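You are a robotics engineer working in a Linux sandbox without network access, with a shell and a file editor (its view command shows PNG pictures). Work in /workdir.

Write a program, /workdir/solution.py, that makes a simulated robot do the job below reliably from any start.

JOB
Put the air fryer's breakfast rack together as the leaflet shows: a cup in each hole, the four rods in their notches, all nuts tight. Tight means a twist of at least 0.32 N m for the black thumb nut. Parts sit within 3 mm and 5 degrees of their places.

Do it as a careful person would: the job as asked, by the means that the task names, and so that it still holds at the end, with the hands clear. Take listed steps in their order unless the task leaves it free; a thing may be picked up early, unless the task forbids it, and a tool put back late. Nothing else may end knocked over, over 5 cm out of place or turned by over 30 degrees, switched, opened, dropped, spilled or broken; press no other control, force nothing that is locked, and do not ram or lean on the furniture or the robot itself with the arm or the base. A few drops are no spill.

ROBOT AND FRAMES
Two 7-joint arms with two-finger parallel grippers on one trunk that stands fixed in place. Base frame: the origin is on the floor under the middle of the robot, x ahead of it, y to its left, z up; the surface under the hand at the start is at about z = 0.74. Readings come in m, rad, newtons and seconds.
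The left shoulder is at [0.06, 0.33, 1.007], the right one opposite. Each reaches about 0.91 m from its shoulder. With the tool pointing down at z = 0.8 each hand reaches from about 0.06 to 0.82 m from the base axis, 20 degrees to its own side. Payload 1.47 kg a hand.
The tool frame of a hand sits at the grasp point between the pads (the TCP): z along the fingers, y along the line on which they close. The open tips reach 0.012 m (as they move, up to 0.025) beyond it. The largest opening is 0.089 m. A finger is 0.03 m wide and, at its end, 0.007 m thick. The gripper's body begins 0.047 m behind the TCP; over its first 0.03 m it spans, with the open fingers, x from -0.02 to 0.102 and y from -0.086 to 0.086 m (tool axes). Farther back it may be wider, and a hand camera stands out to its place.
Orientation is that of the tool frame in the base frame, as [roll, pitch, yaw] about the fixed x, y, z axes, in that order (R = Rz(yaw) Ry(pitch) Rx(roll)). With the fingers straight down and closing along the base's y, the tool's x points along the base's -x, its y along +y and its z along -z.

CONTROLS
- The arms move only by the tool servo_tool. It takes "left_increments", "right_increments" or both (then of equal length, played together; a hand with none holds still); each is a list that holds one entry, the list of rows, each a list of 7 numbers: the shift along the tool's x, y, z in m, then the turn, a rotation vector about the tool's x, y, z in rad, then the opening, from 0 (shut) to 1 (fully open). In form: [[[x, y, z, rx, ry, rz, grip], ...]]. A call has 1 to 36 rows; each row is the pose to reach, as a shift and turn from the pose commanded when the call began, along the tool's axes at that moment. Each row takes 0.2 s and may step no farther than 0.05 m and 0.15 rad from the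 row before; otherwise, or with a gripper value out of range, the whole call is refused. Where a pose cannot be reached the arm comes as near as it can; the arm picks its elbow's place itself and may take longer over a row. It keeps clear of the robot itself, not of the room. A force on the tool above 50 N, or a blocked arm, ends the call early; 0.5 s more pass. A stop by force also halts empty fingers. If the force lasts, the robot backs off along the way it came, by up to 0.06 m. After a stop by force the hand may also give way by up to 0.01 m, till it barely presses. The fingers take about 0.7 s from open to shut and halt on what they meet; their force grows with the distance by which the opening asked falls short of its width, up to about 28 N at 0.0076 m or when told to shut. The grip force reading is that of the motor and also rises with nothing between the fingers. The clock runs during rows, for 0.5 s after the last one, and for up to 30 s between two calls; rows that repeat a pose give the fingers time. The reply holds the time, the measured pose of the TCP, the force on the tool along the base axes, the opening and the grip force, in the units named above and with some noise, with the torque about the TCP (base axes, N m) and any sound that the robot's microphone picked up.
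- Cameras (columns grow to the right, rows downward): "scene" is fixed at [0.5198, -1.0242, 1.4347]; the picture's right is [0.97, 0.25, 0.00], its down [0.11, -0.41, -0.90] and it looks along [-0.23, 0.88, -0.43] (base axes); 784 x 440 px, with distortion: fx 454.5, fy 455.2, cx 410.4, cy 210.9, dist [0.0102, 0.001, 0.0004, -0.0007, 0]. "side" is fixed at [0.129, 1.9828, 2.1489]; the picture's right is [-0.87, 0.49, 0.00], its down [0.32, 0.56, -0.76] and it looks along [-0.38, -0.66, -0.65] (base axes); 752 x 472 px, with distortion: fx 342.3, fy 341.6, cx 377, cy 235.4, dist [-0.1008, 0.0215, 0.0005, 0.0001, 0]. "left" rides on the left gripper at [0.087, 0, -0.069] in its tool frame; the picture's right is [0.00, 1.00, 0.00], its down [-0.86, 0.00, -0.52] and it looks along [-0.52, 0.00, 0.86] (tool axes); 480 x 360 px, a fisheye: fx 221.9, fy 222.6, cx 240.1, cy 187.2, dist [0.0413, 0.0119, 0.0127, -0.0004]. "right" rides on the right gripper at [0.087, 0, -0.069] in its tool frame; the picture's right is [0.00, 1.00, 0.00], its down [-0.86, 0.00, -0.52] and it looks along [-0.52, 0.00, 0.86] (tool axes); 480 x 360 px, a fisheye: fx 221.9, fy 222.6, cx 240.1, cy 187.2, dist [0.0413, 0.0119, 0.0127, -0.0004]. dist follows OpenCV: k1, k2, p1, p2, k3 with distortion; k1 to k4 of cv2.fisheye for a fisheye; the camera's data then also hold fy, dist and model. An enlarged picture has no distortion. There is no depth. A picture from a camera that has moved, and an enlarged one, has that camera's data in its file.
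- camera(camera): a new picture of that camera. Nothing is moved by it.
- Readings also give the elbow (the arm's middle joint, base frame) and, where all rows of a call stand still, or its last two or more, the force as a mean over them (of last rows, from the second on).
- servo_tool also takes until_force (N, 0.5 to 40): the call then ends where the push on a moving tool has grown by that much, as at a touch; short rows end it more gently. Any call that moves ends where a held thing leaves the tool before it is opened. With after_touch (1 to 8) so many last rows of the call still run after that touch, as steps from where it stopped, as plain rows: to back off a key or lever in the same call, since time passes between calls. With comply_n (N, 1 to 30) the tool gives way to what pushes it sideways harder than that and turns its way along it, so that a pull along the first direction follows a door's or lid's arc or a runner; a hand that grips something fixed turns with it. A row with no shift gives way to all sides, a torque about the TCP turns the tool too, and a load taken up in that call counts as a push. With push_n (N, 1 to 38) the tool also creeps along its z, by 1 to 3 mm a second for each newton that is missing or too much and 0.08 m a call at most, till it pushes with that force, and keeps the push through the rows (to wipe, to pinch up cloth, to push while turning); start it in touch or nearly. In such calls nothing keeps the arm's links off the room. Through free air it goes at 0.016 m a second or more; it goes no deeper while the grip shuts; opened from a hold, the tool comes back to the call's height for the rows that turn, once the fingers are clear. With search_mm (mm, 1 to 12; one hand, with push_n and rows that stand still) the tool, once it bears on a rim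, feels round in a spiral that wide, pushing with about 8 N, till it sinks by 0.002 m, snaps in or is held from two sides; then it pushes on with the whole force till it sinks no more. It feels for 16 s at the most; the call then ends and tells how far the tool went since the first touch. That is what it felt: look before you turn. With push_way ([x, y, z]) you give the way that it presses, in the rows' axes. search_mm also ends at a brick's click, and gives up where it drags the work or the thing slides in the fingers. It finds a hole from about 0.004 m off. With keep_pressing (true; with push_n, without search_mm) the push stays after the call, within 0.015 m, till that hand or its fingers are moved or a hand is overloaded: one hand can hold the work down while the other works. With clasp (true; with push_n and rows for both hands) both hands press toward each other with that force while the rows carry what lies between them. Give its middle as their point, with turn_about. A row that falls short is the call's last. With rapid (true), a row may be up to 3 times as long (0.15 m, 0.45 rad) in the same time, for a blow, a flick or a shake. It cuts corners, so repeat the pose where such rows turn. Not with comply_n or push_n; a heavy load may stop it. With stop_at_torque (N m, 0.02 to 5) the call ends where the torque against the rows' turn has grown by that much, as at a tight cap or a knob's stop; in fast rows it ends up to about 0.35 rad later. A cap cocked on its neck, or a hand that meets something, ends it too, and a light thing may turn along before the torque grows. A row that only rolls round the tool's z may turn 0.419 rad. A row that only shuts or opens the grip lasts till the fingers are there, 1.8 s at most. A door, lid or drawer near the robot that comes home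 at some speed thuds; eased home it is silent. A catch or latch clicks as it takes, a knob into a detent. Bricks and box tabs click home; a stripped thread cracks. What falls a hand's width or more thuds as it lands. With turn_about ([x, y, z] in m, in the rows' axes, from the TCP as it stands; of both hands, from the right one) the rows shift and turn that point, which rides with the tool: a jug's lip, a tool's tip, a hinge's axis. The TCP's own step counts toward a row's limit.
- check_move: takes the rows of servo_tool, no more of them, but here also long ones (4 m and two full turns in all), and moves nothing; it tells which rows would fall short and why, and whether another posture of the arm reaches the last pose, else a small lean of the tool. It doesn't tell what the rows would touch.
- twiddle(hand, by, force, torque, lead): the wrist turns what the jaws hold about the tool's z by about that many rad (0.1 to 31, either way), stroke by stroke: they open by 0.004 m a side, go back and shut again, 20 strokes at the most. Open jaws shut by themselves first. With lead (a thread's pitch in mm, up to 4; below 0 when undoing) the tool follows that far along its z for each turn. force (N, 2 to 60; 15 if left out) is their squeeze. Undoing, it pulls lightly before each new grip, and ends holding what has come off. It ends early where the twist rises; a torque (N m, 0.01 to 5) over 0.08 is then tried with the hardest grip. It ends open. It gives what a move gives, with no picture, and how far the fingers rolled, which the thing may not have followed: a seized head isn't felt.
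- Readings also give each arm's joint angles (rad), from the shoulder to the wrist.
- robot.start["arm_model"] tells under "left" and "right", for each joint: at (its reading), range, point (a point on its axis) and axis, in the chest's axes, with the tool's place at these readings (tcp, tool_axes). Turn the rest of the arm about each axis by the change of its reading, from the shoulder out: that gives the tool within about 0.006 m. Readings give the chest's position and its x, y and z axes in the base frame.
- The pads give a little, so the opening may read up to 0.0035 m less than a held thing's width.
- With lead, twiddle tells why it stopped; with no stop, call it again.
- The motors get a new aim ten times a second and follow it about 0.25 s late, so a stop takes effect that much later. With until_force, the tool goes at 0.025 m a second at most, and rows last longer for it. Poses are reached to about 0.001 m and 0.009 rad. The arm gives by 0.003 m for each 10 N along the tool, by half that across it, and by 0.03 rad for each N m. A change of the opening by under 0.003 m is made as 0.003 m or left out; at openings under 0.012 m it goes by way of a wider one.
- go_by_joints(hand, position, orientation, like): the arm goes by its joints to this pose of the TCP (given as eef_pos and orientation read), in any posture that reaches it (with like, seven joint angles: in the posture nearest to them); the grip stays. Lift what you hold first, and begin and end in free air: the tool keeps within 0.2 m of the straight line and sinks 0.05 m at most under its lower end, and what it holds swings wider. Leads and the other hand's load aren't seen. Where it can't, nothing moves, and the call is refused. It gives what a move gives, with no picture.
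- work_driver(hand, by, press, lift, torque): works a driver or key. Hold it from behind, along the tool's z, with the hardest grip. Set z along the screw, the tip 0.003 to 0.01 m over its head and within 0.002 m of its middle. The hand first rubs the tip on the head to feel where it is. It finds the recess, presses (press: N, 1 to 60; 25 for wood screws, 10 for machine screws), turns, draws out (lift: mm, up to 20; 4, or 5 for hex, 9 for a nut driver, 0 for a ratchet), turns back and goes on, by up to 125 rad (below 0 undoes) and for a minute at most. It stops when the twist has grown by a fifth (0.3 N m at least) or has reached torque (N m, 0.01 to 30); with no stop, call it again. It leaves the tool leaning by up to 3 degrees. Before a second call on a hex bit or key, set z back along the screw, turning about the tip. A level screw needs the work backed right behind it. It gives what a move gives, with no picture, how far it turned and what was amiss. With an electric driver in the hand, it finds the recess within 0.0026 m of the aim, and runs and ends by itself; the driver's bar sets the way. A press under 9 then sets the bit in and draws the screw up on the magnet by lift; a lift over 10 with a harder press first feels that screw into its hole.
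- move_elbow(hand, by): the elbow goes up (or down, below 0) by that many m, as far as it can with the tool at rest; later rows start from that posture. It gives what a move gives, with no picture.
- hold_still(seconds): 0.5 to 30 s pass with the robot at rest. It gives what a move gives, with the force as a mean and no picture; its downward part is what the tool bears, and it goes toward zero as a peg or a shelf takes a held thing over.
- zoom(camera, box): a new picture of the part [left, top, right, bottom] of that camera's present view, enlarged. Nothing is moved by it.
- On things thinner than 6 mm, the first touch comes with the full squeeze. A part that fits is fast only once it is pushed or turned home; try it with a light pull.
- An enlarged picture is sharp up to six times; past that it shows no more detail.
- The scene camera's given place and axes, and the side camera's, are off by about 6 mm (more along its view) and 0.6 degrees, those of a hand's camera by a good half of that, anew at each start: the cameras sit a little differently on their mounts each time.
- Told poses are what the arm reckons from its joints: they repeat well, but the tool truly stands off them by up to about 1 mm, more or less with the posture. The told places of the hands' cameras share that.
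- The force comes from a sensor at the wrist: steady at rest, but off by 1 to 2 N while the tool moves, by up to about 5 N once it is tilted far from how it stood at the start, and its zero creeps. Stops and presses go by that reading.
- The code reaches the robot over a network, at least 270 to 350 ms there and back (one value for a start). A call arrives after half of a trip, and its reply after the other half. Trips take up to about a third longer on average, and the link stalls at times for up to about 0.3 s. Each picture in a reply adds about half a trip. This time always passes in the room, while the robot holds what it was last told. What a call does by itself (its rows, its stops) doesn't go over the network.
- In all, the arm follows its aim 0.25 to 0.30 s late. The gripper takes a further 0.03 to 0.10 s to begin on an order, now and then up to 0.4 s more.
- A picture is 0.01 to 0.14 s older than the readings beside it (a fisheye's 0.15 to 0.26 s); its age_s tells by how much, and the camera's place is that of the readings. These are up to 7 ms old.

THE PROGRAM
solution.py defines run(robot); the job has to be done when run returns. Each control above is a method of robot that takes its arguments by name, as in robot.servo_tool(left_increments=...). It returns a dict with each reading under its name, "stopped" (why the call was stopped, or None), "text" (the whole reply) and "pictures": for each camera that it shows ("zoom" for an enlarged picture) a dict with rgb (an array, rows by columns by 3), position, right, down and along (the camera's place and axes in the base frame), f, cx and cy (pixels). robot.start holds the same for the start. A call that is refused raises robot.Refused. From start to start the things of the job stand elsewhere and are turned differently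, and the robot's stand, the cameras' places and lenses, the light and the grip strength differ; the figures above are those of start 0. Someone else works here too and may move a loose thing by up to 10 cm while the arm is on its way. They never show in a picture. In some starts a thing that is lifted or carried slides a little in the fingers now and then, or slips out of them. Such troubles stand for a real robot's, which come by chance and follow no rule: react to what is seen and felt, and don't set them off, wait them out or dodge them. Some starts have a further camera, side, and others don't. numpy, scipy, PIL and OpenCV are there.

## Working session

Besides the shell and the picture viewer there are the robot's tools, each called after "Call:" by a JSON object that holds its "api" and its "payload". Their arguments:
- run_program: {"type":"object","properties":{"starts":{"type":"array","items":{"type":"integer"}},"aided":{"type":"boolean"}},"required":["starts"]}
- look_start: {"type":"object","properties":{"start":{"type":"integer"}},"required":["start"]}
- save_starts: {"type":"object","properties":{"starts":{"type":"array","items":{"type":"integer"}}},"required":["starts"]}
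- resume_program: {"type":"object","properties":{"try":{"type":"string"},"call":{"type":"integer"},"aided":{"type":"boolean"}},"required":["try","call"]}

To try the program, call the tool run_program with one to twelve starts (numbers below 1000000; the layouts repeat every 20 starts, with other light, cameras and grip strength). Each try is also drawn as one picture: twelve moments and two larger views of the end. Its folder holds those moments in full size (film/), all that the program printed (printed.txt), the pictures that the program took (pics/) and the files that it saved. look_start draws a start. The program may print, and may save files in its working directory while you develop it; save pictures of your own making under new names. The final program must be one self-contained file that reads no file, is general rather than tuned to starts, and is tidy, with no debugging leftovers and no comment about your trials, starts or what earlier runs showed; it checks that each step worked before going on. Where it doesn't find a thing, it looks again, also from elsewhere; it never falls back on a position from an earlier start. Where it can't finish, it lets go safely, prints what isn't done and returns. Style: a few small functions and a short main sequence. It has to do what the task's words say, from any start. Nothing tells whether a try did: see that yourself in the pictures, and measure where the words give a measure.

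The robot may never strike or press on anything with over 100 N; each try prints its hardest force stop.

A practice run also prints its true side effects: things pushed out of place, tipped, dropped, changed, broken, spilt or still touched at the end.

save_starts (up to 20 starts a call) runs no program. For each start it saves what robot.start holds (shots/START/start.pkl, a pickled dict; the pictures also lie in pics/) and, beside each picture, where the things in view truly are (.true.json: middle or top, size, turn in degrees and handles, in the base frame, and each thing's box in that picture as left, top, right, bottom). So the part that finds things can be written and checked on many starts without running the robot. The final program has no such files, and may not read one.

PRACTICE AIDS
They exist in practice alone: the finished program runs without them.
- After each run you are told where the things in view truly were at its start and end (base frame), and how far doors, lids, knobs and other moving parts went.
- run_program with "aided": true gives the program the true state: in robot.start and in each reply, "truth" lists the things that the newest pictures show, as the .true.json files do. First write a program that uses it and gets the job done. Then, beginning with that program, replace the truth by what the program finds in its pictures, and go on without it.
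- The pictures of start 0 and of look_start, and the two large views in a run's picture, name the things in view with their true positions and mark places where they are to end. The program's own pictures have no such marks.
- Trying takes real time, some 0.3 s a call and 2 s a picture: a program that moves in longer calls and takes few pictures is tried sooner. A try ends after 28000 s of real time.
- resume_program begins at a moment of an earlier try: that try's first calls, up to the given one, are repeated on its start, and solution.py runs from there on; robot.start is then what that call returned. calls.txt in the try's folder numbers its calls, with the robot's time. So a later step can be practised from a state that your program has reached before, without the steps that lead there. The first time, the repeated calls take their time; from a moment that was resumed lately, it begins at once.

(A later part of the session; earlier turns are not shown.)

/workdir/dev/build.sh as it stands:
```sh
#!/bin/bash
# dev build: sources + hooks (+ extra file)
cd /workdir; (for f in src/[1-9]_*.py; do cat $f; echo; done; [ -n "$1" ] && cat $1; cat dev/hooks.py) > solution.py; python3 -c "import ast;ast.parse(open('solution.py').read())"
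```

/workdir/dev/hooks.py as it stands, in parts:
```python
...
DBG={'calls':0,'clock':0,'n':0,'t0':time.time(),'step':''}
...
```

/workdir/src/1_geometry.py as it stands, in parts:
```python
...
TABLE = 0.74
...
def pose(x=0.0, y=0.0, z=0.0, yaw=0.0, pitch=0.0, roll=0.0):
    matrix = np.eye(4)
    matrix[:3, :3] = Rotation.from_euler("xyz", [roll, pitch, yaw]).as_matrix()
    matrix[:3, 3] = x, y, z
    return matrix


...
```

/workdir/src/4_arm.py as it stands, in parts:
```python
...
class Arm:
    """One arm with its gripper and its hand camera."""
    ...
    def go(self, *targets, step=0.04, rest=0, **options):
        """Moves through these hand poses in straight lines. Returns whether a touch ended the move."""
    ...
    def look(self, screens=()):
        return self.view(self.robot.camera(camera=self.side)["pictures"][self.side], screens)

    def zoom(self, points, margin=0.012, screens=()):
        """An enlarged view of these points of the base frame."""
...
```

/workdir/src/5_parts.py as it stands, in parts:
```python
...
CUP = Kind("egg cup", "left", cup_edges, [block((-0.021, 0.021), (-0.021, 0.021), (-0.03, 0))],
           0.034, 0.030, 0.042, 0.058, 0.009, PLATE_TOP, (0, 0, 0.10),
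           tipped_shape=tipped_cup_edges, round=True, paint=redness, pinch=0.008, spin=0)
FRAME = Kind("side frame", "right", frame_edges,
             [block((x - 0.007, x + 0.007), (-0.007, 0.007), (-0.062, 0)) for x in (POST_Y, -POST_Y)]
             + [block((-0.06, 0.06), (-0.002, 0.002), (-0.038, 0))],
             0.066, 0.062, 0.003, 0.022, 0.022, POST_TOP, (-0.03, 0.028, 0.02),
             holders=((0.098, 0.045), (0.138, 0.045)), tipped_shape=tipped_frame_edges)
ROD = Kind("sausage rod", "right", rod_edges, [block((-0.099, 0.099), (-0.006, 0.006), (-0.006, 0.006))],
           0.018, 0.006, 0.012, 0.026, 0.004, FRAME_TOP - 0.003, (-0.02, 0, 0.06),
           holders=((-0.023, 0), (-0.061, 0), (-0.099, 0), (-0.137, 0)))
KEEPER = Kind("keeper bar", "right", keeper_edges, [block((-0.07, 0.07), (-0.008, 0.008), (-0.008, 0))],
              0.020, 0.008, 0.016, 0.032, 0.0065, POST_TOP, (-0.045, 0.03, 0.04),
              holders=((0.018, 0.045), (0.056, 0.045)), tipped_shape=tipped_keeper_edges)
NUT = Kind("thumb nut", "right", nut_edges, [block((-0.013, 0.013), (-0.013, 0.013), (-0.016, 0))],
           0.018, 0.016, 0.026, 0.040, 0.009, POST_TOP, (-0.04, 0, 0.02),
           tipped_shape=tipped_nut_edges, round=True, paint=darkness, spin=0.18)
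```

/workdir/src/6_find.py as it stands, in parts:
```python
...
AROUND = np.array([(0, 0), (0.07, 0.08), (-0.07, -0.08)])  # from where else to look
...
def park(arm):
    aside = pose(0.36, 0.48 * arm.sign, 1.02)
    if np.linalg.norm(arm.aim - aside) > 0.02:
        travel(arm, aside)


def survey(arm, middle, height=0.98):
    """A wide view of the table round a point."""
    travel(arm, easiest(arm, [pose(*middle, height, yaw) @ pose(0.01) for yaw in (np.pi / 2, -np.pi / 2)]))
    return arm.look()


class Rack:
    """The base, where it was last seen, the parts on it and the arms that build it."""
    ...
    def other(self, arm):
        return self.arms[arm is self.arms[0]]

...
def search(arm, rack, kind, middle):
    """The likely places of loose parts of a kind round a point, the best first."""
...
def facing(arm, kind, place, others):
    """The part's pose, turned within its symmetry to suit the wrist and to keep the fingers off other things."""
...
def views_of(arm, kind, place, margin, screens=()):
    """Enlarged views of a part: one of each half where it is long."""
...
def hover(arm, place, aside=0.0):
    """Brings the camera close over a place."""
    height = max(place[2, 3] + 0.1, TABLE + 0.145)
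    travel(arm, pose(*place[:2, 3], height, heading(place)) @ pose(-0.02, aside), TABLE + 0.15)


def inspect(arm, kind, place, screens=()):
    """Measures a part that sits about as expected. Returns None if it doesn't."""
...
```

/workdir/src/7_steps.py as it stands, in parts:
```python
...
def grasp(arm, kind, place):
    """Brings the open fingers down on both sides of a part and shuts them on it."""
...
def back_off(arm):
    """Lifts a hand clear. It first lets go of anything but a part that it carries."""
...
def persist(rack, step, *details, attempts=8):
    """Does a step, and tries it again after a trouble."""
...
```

View /tmp/a.png

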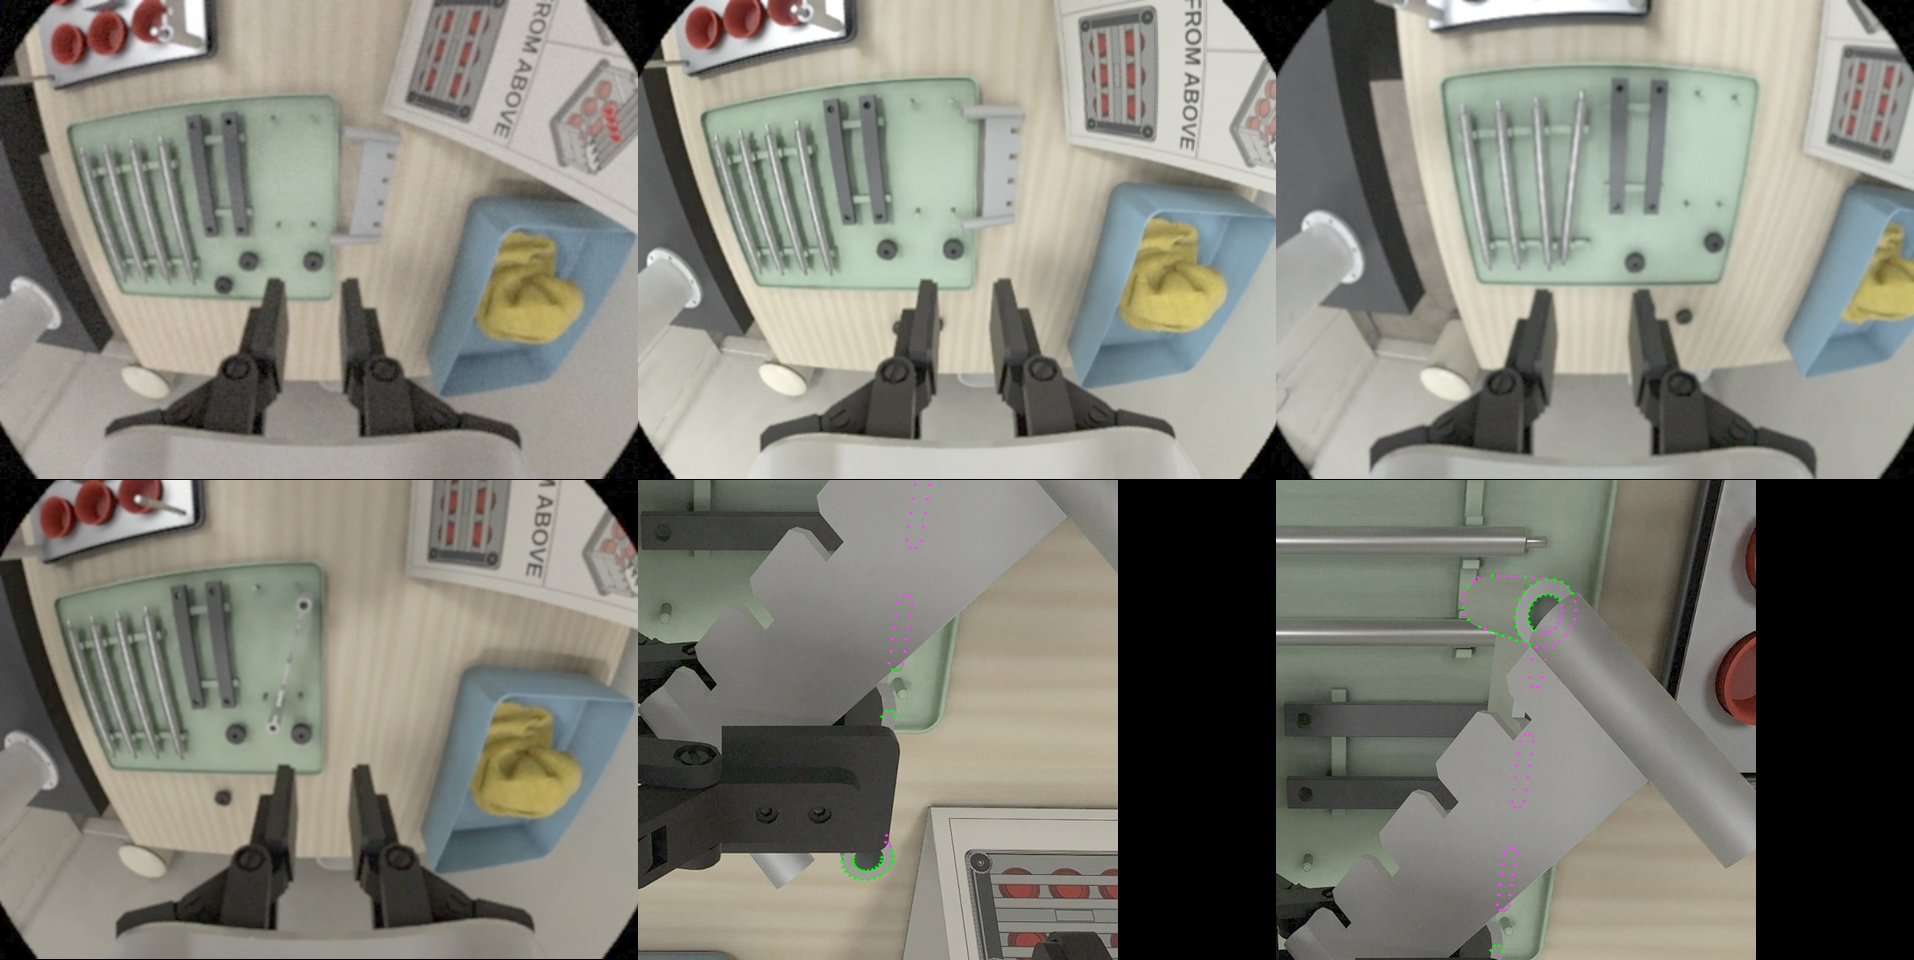

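```bash
cd /workdir && cat > dev/x_drop2.py <<'EOF'
def keep(name,views,**k):
    pickle.dump(dict(views=[({**v.picture,'rgb':cv2.imencode('.png',v.picture['rgb'])[1]},v.camera,v.screens) for v in views],**k),open(name+'.pkl','wb'))
def run(robot):
    rack = Rack((Arm(robot, "left"), Arm(robot, "right")))
    for arm in reversed(rack.arms): persist(rack, get_bearings, arm, rack, attempts=3)
    left,right=rack.arms; rng=np.random.default_rng(int(abs(left.mount[0,3])*1e7))
    def drop(arm,kind,place,s):
        try:
            place=inspect(arm,kind,place)
            if place is None: return
            grasp(arm,kind,place); arm.go(arm.aim@pose(z=.015),step=.005)
            t=np.clip(rng.normal(0,1,5),-1.6,1.6)*(.012,.012,.2,.15*s,.25*min(s,1.6))
            arm.go(pose(z=rng.uniform(.06,.09))@arm.aim); arm.go(arm.aim@pose(t[0],t[1],0,*t[2:]))
            arm.opening=kind.width+.02; arm.go(arm.aim@pose(z=.03),rest=4)
        except Trouble as e: back_off(arm)
    def shots(arm,kind):
        for i,m in enumerate(arm.tray[:2,3]+AROUND):
            v=survey(arm,m); T=DBG['last'].get('truth')
            z=arm.zoom(np.array([(m[0]+a,m[1]+b,TABLE) for a in (-.17,.17) for b in (-.13,.13)]),0)
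            keep(f'{kind.name.split()[-1]}{i}',[v,z],truth=T,middle=m,rack=rack.pose,tray=arm.tray)
    park(left); arm=right
    for kind in (FRAME,KEEPER,ROD):
        for x,y in kind.holders[::-1] if kind is FRAME else kind.holders:
            drop(arm,kind,facing(arm,kind,arm.tray@pose(x,y,kind.level,np.pi/2),[]),1)
        shots(arm,kind)
    for arm,kind,n in ((right,NUT,4),(left,CUP,3)):
        park(rack.other(arm)); m=arm.tray[:2,3]-(0,0.1*(kind is NUT))
        ps=search(arm,rack,kind,m)[:n]
        for p in ps: drop(arm,kind,facing(arm,kind,p,ps),5)
        ps=search(arm,rack,kind,m)
        keep(kind.name.split()[-1]+'_wide',[arm.look()],middle=m,ps=ps,rack=rack.pose)
        for i,p in enumerate(ps[:4 if kind is NUT else 6]):
            p=facing(arm,kind,p,ps); hover(arm,p); V=views_of(arm,kind,p,.008)
            for aside in (.04,-.04): hover(arm,p,aside); V+=views_of(arm,kind,p,.02)
            keep(f'{kind.name.split()[-1]}{i}',V,place=p)
    park(left)
EOF
dev/build.sh dev/x_drop2.py
```

```text
(no output)
```

Call:
{"api": "run_program", "payload": {"starts": [28,29,30,31,33,34,36,38], "aided": true}}

```text
start 28: the program ran to its end; ended at 528 s after 379 calls; force stops 0; side effects: none; picture: runs/036_start28/film.png
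truly, at the start (base frame, m): rack base middle [0.445, 0.074, 0.79], turned -78.0 degrees; cup plate middle [0.563, 0.365, 0.766], turned -93.0 degrees; egg cup middle [0.436, 0.438, 0.759], turned 38.0 degrees; egg cup middle [0.438, 0.372, 0.759], turned -93.0 degrees; egg cup middle [0.434, 0.296, 0.759], turned -93.0 degrees; egg cup middle [0.368, 0.452, 0.759], turned -93.0 degrees; egg cup middle [0.364, 0.376, 0.759], turned -93.0 degrees; egg cup middle [0.36, 0.3, 0.759], turned -93.0 degrees; side frame middle [0.613, -0.16, 0.775], turned -90.0 degrees; keeper bar middle [0.531, -0.16, 0.756], turned -90.0 degrees; side frame middle [0.573, -0.16, 0.775], turned -90.0 degrees; keeper bar middle [0.493, -0.16, 0.756], turned -90.0 degrees; sausage rod middle [0.453, -0.205, 0.758], turned 0.0 degrees; sausage rod middle [0.415, -0.205, 0.758], turned 0.0 degrees; sausage rod middle [0.377, -0.205, 0.758], turned 0.0 degrees; sausage rod middle [0.339, -0.205, 0.758], turned 0.0 degrees
truly, at the end (base frame, m): rack base middle [0.445, 0.074, 0.79], turned -78.0 degrees; cup plate middle [0.563, 0.365, 0.766], turned -93.0 degrees; egg cup middle [0.429, 0.445, 0.759], turned 52.0 degrees; egg cup middle [0.427, 0.378, 0.759], turned -91.0 degrees; egg cup middle [0.434, 0.296, 0.759], turned -93.0 degrees; egg cup middle [0.367, 0.459, 0.759], turned -66.0 degrees; egg cup middle [0.364, 0.376, 0.759], turned -93.0 degrees; egg cup middle [0.36, 0.3, 0.759], turned -93.0 degrees; side frame middle [0.586, -0.187, 0.757], turned -85.0 degrees; keeper bar middle [0.508, -0.163, 0.756], turned -89.0 degrees; side frame middle [0.537, -0.171, 0.761], turned -95.0 degrees; keeper bar middle [0.473, -0.163, 0.756], turned -91.0 degrees; sausage rod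 middle [0.433, -0.202, 0.758], turned 0.0 degrees; sausage rod middle [0.39, -0.227, 0.758], turned 7.0 degrees; sausage rod middle [0.357, -0.207, 0.758], turned 0.0 degrees; sausage rod middle [0.319, -0.206, 0.758], turned 0.0 degrees
real 289

start 29: the program ran to its end; ended at 542 s after 380 calls; force stops 0; side effects: none; picture: runs/036_start29/film.png
truly, at the start (base frame, m): rack base middle [0.468, 0.081, 0.79], turned 73.0 degrees; cup plate middle [0.5, 0.365, 0.766], turned -90.0 degrees; egg cup middle [0.375, 0.441, 0.759], turned -90.0 degrees; egg cup middle [0.375, 0.365, 0.759], turned -90.0 degrees; egg cup middle [0.375, 0.289, 0.759], turned -90.0 degrees; egg cup middle [0.301, 0.441, 0.759], turned -90.0 degrees; egg cup middle [0.301, 0.365, 0.759], turned -90.0 degrees; egg cup middle [0.301, 0.289, 0.759], turned -90.0 degrees; side frame middle [0.563, -0.16, 0.775], turned -90.0 degrees; keeper bar middle [0.481, -0.16, 0.756], turned -90.0 degrees; side frame middle [0.523, -0.16, 0.775], turned -90.0 degrees; keeper bar middle [0.443, -0.16, 0.756], turned -90.0 degrees; sausage rod middle [0.403, -0.205, 0.758], turned 0.0 degrees; sausage rod middle [0.365, -0.205, 0.758], turned 0.0 degrees; sausage rod middle [0.327, -0.205, 0.758], turned 0.0 degrees; sausage rod middle [0.289, -0.205, 0.758], turned 0.0 degrees
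truly, at the end (base frame, m): rack base middle [0.468, 0.081, 0.79], turned 73.0 degrees; cup plate middle [0.5, 0.365, 0.766], turned -90.0 degrees; egg cup middle [0.379, 0.455, 0.759], turned -86.0 degrees; egg cup middle [0.377, 0.37, 0.759], turned -100.0 degrees; egg cup middle [0.375, 0.289, 0.759], turned -90.0 degrees; egg cup middle [0.317, 0.427, 0.759], turned -93.0 degrees; egg cup middle [0.301, 0.365, 0.759], turned -90.0 degrees; egg cup middle [0.301, 0.289, 0.759], turned -90.0 degrees; side frame middle [0.622, -0.149, 0.746], turned -90.0 degrees; keeper bar middle [0.48, -0.16, 0.756], turned -90.0 degrees; side frame middle [0.512, -0.169, 0.76], turned -103.0 degrees; keeper bar middle [0.436, -0.155, 0.756], turned -73.0 degrees; sausage rod middle [0.394, -0.227, 0.762], turned 3.0 degrees; sausage rod middle [0.364, -0.205, 0.758], turned 0.0 degrees; sausage rod middle [0.32, -0.196, 0.758], turned -7.0 degrees; sausage rod middle [0.288, -0.205, 0.758], turned 0.0 degrees
real 286

start 30: the program ran to its end; ended at 545 s after 372 calls; force stops 0; side effects: none; picture: runs/036_start30/film.png
truly, at the start (base frame, m): rack base middle [0.537, 0.069, 0.79], turned -11.0 degrees; cup plate middle [0.6, 0.365, 0.766], turned -90.0 degrees; egg cup middle [0.475, 0.441, 0.759], turned -90.0 degrees; egg cup middle [0.475, 0.365, 0.759], turned -90.0 degrees; egg cup middle [0.475, 0.289, 0.759], turned -90.0 degrees; egg cup middle [0.401, 0.441, 0.759], turned -90.0 degrees; egg cup middle [0.401, 0.365, 0.759], turned -90.0 degrees; egg cup middle [0.401, 0.289, 0.759], turned -90.0 degrees; side frame middle [0.667, -0.171, 0.775], turned -96.0 degrees; keeper bar middle [0.585, -0.163, 0.756], turned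 -96.0 degrees; side frame middle [0.627, -0.167, 0.775], turned -96.0 degrees; keeper bar middle [0.547, -0.159, 0.756], turned -96.0 degrees; sausage rod middle [0.502, -0.199, 0.758], turned -6.0 degrees; sausage rod middle [0.464, -0.195, 0.758], turned -6.0 degrees; sausage rod middle [0.427, -0.191, 0.758], turned -6.0 degrees; sausage rod middle [0.389, -0.187, 0.758], turned -6.0 degrees
truly, at the end (base frame, m): rack base middle [0.537, 0.069, 0.79], turned -11.0 degrees; cup plate middle [0.6, 0.365, 0.766], turned -90.0 degrees; egg cup middle [0.471, 0.414, 0.763], turned -99.0 degrees; egg cup middle [0.458, 0.362, 0.763], turned -57.0 degrees; egg cup middle [0.475, 0.289, 0.759], turned -90.0 degrees; egg cup middle [0.398, 0.433, 0.759], turned -83.0 degrees; egg cup middle [0.401, 0.365, 0.759], turned -90.0 degrees; egg cup middle [0.401, 0.289, 0.759], turned -90.0 degrees; side frame middle [0.687, -0.128, 0.756], turned -79.0 degrees; keeper bar middle [0.583, -0.162, 0.756], turned -93.0 degrees; side frame middle [0.641, -0.151, 0.757], turned -78.0 degrees; keeper bar middle [0.554, -0.151, 0.756], turned -97.0 degrees; sausage rod middle [0.506, -0.197, 0.758], turned 155.0 degrees; sausage rod middle [0.472, -0.199, 0.758], turned -14.0 degrees; sausage rod middle [0.428, -0.178, 0.758], turned 174.0 degrees; sausage rod middle [0.38, -0.188, 0.757], turned -12.0 degrees
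real 282

start 31: the program ran to its end; ended at 514 s after 356 calls; force stops 0; side effects: none; picture: runs/036_start31/film.png
truly, at the start (base frame, m): rack base middle [0.491, 0.133, 0.79], turned 72.0 degrees; cup plate middle [0.55, 0.415, 0.766], turned -90.0 degrees; egg cup middle [0.425, 0.491, 0.759], turned -90.0 degrees; egg cup middle [0.425, 0.415, 0.759], turned -90.0 degrees; egg cup middle [0.425, 0.339, 0.759], turned -90.0 degrees; egg cup middle [0.351, 0.491, 0.759], turned -90.0 degrees; egg cup middle [0.351, 0.415, 0.759], turned -90.0 degrees; egg cup middle [0.351, 0.339, 0.759], turned -90.0 degrees; side frame middle [0.613, -0.11, 0.775], turned -90.0 degrees; keeper bar middle [0.531, -0.11, 0.756], turned -90.0 degrees; side frame middle [0.573, -0.11, 0.775], turned -90.0 degrees; keeper bar middle [0.493, -0.11, 0.756], turned -90.0 degrees; sausage rod middle [0.453, -0.155, 0.758], turned 0.0 degrees; sausage rod middle [0.415, -0.155, 0.758], turned 0.0 degrees; sausage rod middle [0.377, -0.155, 0.758], turned 0.0 degrees; sausage rod middle [0.339, -0.155, 0.758], turned 0.0 degrees
truly, at the end (base frame, m): rack base middle [0.491, 0.133, 0.79], turned 72.0 degrees; cup plate middle [0.55, 0.415, 0.766], turned -90.0 degrees; egg cup middle [0.406, 0.476, 0.759], turned -95.0 degrees; egg cup middle [0.411, 0.413, 0.759], turned -102.0 degrees; egg cup middle [0.425, 0.339, 0.759], turned -90.0 degrees; egg cup middle [0.347, 0.463, 0.763], turned -63.0 degrees; egg cup middle [0.351, 0.415, 0.759], turned -90.0 degrees; egg cup middle [0.351, 0.339, 0.759], turned -90.0 degrees; side frame middle [0.607, -0.098, 0.761], turned -91.0 degrees; keeper bar middle [0.531, -0.11, 0.756], turned -90.0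 degrees; side frame middle [0.57, -0.11, 0.775], turned -90.0 degrees; keeper bar middle [0.487, -0.094, 0.758], turned -110.0 degrees; sausage rod middle [0.452, -0.155, 0.758], turned 0.0 degrees; sausage rod middle [0.428, -0.152, 0.761], turned -16.0 degrees; sausage rod middle [0.377, -0.157, 0.758], turned -165.0 degrees; sausage rod middle [0.319, -0.138, 0.75], turned 0.0 degrees
real 274

start 33: the program ran to its end; ended at 530 s after 381 calls; force stops 0; side effects: none; picture: runs/036_start33/film.png
truly, at the start (base frame, m): rack base middle [0.496, 0.08, 0.79], turned -81.0 degrees; cup plate middle [0.62, 0.365, 0.766], turned -89.0 degrees; egg cup middle [0.494, 0.439, 0.759], turned -89.0 degrees; egg cup middle [0.495, 0.363, 0.759], turned -89.0 degrees; egg cup middle [0.496, 0.287, 0.759], turned -89.0 degrees; egg cup middle [0.42, 0.438, 0.759], turned -89.0 degrees; egg cup middle [0.421, 0.362, 0.759], turned -89.0 degrees; egg cup middle [0.422, 0.286, 0.759], turned -89.0 degrees; side frame middle [0.663, -0.16, 0.775], turned -90.0 degrees; keeper bar middle [0.581, -0.16, 0.756], turned -90.0 degrees; side frame middle [0.623, -0.16, 0.775], turned -90.0 degrees; keeper bar middle [0.543, -0.16, 0.756], turned -90.0 degrees; sausage rod middle [0.503, -0.205, 0.758], turned 0.0 degrees; sausage rod middle [0.465, -0.205, 0.758], turned 0.0 degrees; sausage rod middle [0.427, -0.205, 0.758], turned 0.0 degrees; sausage rod middle [0.389, -0.205, 0.758], turned 0.0 degrees
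truly, at the end (base frame, m): rack base middle [0.496, 0.08, 0.79], turned -81.0 degrees; cup plate middle [0.62, 0.365, 0.766], turned -89.0 degrees; egg cup middle [0.515, 0.424, 0.759], turned -107.0 degrees; egg cup middle [0.492, 0.384, 0.759], turned -89.0 degrees; egg cup middle [0.504, 0.274, 0.759], turned -101.0 degrees; egg cup middle [0.42, 0.438, 0.759], turned -89.0 degrees; egg cup middle [0.421, 0.362, 0.759], turned -89.0 degrees; egg cup middle [0.422, 0.286, 0.759], turned -89.0 degrees; side frame middle [0.659, -0.171, 0.764], turned -91.0 degrees; keeper bar middle [0.581, -0.159, 0.756], turned -90.0 degrees; side frame middle [0.621, -0.16, 0.775], turned -90.0 degrees; keeper bar middle [0.546, -0.165, 0.756], turned -101.0 degrees; sausage rod middle [0.51, -0.202, 0.758], turned 38.0 degrees; sausage rod middle [0.483, -0.227, 0.758], turned -1.0 degrees; sausage rod middle [0.434, -0.226, 0.759], turned 172.0 degrees; sausage rod middle [0.389, -0.19, 0.759], turned 17.0 degrees
real 281

start 34: the program ran to its end; ended at 592 s after 391 calls; force stops 0; side effects: none; picture: runs/036_start34/film.png
truly, at the start (base frame, m): rack base middle [0.463, 0.142, 0.79], turned -22.0 degrees; cup plate middle [0.55, 0.415, 0.766], turned -90.0 degrees; egg cup middle [0.425, 0.491, 0.759], turned -90.0 degrees; egg cup middle [0.425, 0.415, 0.759], turned -90.0 degrees; egg cup middle [0.425, 0.339, 0.759], turned -90.0 degrees; egg cup middle [0.351, 0.491, 0.759], turned -90.0 degrees; egg cup middle [0.351, 0.415, 0.759], turned -90.0 degrees; egg cup middle [0.351, 0.339, 0.759], turned -90.0 degrees; side frame middle [0.613, -0.11, 0.775], turned -90.0 degrees; keeper bar middle [0.531, -0.11, 0.756], turned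 -90.0 degrees; side frame middle [0.573, -0.11, 0.775], turned -90.0 degrees; keeper bar middle [0.493, -0.11, 0.756], turned -90.0 degrees; sausage rod middle [0.452, -0.155, 0.758], turned 0.0 degrees; sausage rod middle [0.414, -0.155, 0.758], turned 0.0 degrees; sausage rod middle [0.376, -0.155, 0.758], turned 0.0 degrees; sausage rod middle [0.338, -0.155, 0.758], turned 0.0 degrees
truly, at the end (base frame, m): rack base middle [0.463, 0.142, 0.79], turned -22.0 degrees; cup plate middle [0.55, 0.415, 0.766], turned -90.0 degrees; egg cup middle [0.429, 0.515, 0.759], turned -106.0 degrees; egg cup middle [0.421, 0.391, 0.763], turned 6.0 degrees; egg cup middle [0.425, 0.339, 0.759], turned -90.0 degrees; egg cup middle [0.341, 0.504, 0.759], turned -86.0 degrees; egg cup middle [0.351, 0.415, 0.759], turned -90.0 degrees; egg cup middle [0.351, 0.339, 0.759], turned -90.0 degrees; side frame middle [0.603, -0.146, 0.76], turned -82.0 degrees; keeper bar middle [0.525, -0.092, 0.756], turned -74.0 degrees; side frame middle [0.577, -0.13, 0.762], turned -100.0 degrees; keeper bar middle [0.471, -0.102, 0.753], turned -92.0 degrees; sausage rod middle [0.451, -0.15, 0.758], turned 180.0 degrees; sausage rod middle [0.393, -0.147, 0.758], turned 0.0 degrees; sausage rod middle [0.374, -0.155, 0.758], turned 0.0 degrees; sausage rod middle [0.33, -0.138, 0.755], turned 8.0 degrees
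real 313

start 36: the program ran to its end; ended at 562 s after 391 calls; force stops 0; side effects: none; picture: runs/036_start36/film.png
truly, at the start (base frame, m): rack base middle [0.498, 0.097, 0.79], turned 21.0 degrees; cup plate middle [0.603, 0.366, 0.766], turned -88.0 degrees; egg cup middle [0.476, 0.439, 0.759], turned -88.0 degrees; egg cup middle [0.478, 0.363, 0.759], turned -88.0 degrees; egg cup middle [0.48, 0.287, 0.759], turned -88.0 degrees; egg cup middle [0.402, 0.437, 0.759], turned -88.0 degrees; egg cup middle [0.404, 0.361, 0.759], turned -88.0 degrees; egg cup middle [0.406, 0.285, 0.759], turned -88.0 degrees; side frame middle [0.663, -0.16, 0.775], turned -90.0 degrees; keeper bar middle [0.581, -0.16, 0.756], turned -90.0 degrees; side frame middle [0.623, -0.16, 0.775], turned -90.0 degrees; keeper bar middle [0.543, -0.16, 0.756], turned -90.0 degrees; sausage rod middle [0.503, -0.205, 0.758], turned 0.0 degrees; sausage rod middle [0.465, -0.205, 0.758], turned 0.0 degrees; sausage rod middle [0.427, -0.205, 0.758], turned 0.0 degrees; sausage rod middle [0.389, -0.205, 0.758], turned 0.0 degrees
truly, at the end (base frame, m): rack base middle [0.498, 0.097, 0.79], turned 21.0 degrees; cup plate middle [0.603, 0.366, 0.766], turned -88.0 degrees; egg cup middle [0.492, 0.447, 0.759], turned -83.0 degrees; egg cup middle [0.452, 0.35, 0.763], turned -17.0 degrees; egg cup middle [0.48, 0.287, 0.759], turned -88.0 degrees; egg cup middle [0.402, 0.454, 0.759], turned -89.0 degrees; egg cup middle [0.404, 0.361, 0.759], turned -88.0 degrees; egg cup middle [0.406, 0.285, 0.759], turned -88.0 degrees; side frame middle [0.724, -0.202, 0.746], turned -93.0 degrees; keeper bar middle [0.568, -0.164, 0.756], turned -103.0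 degrees; side frame middle [0.624, -0.177, 0.775], turned -93.0 degrees; keeper bar middle [0.538, -0.147, 0.756], turned -91.0 degrees; sausage rod middle [0.519, -0.206, 0.75], turned 0.0 degrees; sausage rod middle [0.454, -0.205, 0.758], turned -173.0 degrees; sausage rod middle [0.425, -0.205, 0.758], turned 0.0 degrees; sausage rod middle [0.387, -0.208, 0.758], turned 164.0 degrees
real 290

start 38: the program ran to its end; ended at 557 s after 379 calls; force stops 0; side effects: none; picture: runs/036_start38/film.png
truly, at the start (base frame, m): rack base middle [0.484, 0.05, 0.79], turned 15.0 degrees; cup plate middle [0.5, 0.365, 0.766], turned -90.0 degrees; egg cup middle [0.375, 0.441, 0.759], turned -90.0 degrees; egg cup middle [0.375, 0.365, 0.759], turned -90.0 degrees; egg cup middle [0.375, 0.289, 0.759], turned -90.0 degrees; egg cup middle [0.301, 0.441, 0.759], turned -90.0 degrees; egg cup middle [0.301, 0.365, 0.759], turned -90.0 degrees; egg cup middle [0.301, 0.289, 0.759], turned -90.0 degrees; side frame middle [0.563, -0.16, 0.775], turned -90.0 degrees; keeper bar middle [0.481, -0.16, 0.756], turned -90.0 degrees; side frame middle [0.523, -0.16, 0.775], turned -90.0 degrees; keeper bar middle [0.443, -0.16, 0.756], turned -90.0 degrees; sausage rod middle [0.402, -0.205, 0.758], turned 0.0 degrees; sausage rod middle [0.364, -0.205, 0.758], turned 0.0 degrees; sausage rod middle [0.326, -0.205, 0.758], turned 0.0 degrees; sausage rod middle [0.288, -0.205, 0.758], turned 0.0 degrees
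truly, at the end (base frame, m): rack base middle [0.484, 0.05, 0.79], turned 15.0 degrees; cup plate middle [0.5, 0.365, 0.766], turned -90.0 degrees; egg cup middle [0.389, 0.458, 0.759], turned -89.0 degrees; egg cup middle [0.339, 0.404, 0.763], turned -140.0 degrees; egg cup middle [0.375, 0.289, 0.759], turned -90.0 degrees; egg cup middle [0.301, 0.441, 0.759], turned -90.0 degrees; egg cup middle [0.301, 0.365, 0.759], turned -90.0 degrees; egg cup middle [0.301, 0.289, 0.759], turned -90.0 degrees; side frame middle [0.562, -0.144, 0.775], turned -97.0 degrees; keeper bar middle [0.487, -0.146, 0.754], turned -65.0 degrees; side frame middle [0.535, -0.175, 0.775], turned -101.0 degrees; keeper bar middle [0.443, -0.168, 0.756], turned -89.0 degrees; sausage rod middle [0.403, -0.2, 0.758], turned -180.0 degrees; sausage rod middle [0.348, -0.206, 0.758], turned -179.0 degrees; sausage rod middle [0.327, -0.205, 0.758], turned 0.0 degrees; sausage rod middle [0.291, -0.201, 0.757], turned 151.0 degrees
real 293
```

```bash
cd /workdir; ls; ls src src_v2 dev; wc -l src/*.py dev/final_031.py
```

```text
dev
pics
runs
shots
solution.py
src
src_v1
src_v2
start0
dev:
base.py
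build.sh
final.py
final_031.py
hooks.py
lib.py
mont.py
ortho.py
res.sh
sol_030.py
vis0.py
x_data.py
x_drop.py
x_drop2.py
x_elbow.py
x_inject.py
x_look.py
x_nut.py
x_nut2.py
x_nut3.py
x_nut4.py
x_search.py
x_settle.py

src:
1_geometry.py
2_shapes.py
3_vision.py
4_arm.py
5_parts.py
6_find.py
7_steps.py

src_v2:
1_geometry.py
2_shapes.py
3_vision.py
4_arm.py
5_parts.py
6_find.py
7_steps.py
    81 src/1_geometry.py
   187 src/2_shapes.py
   206 src/3_vision.py
   127 src/4_arm.py
    59 src/5_parts.py
   231 src/6_find.py
   374 src/7_steps.py
  1104 dev/final_031.py
  2369 total
```

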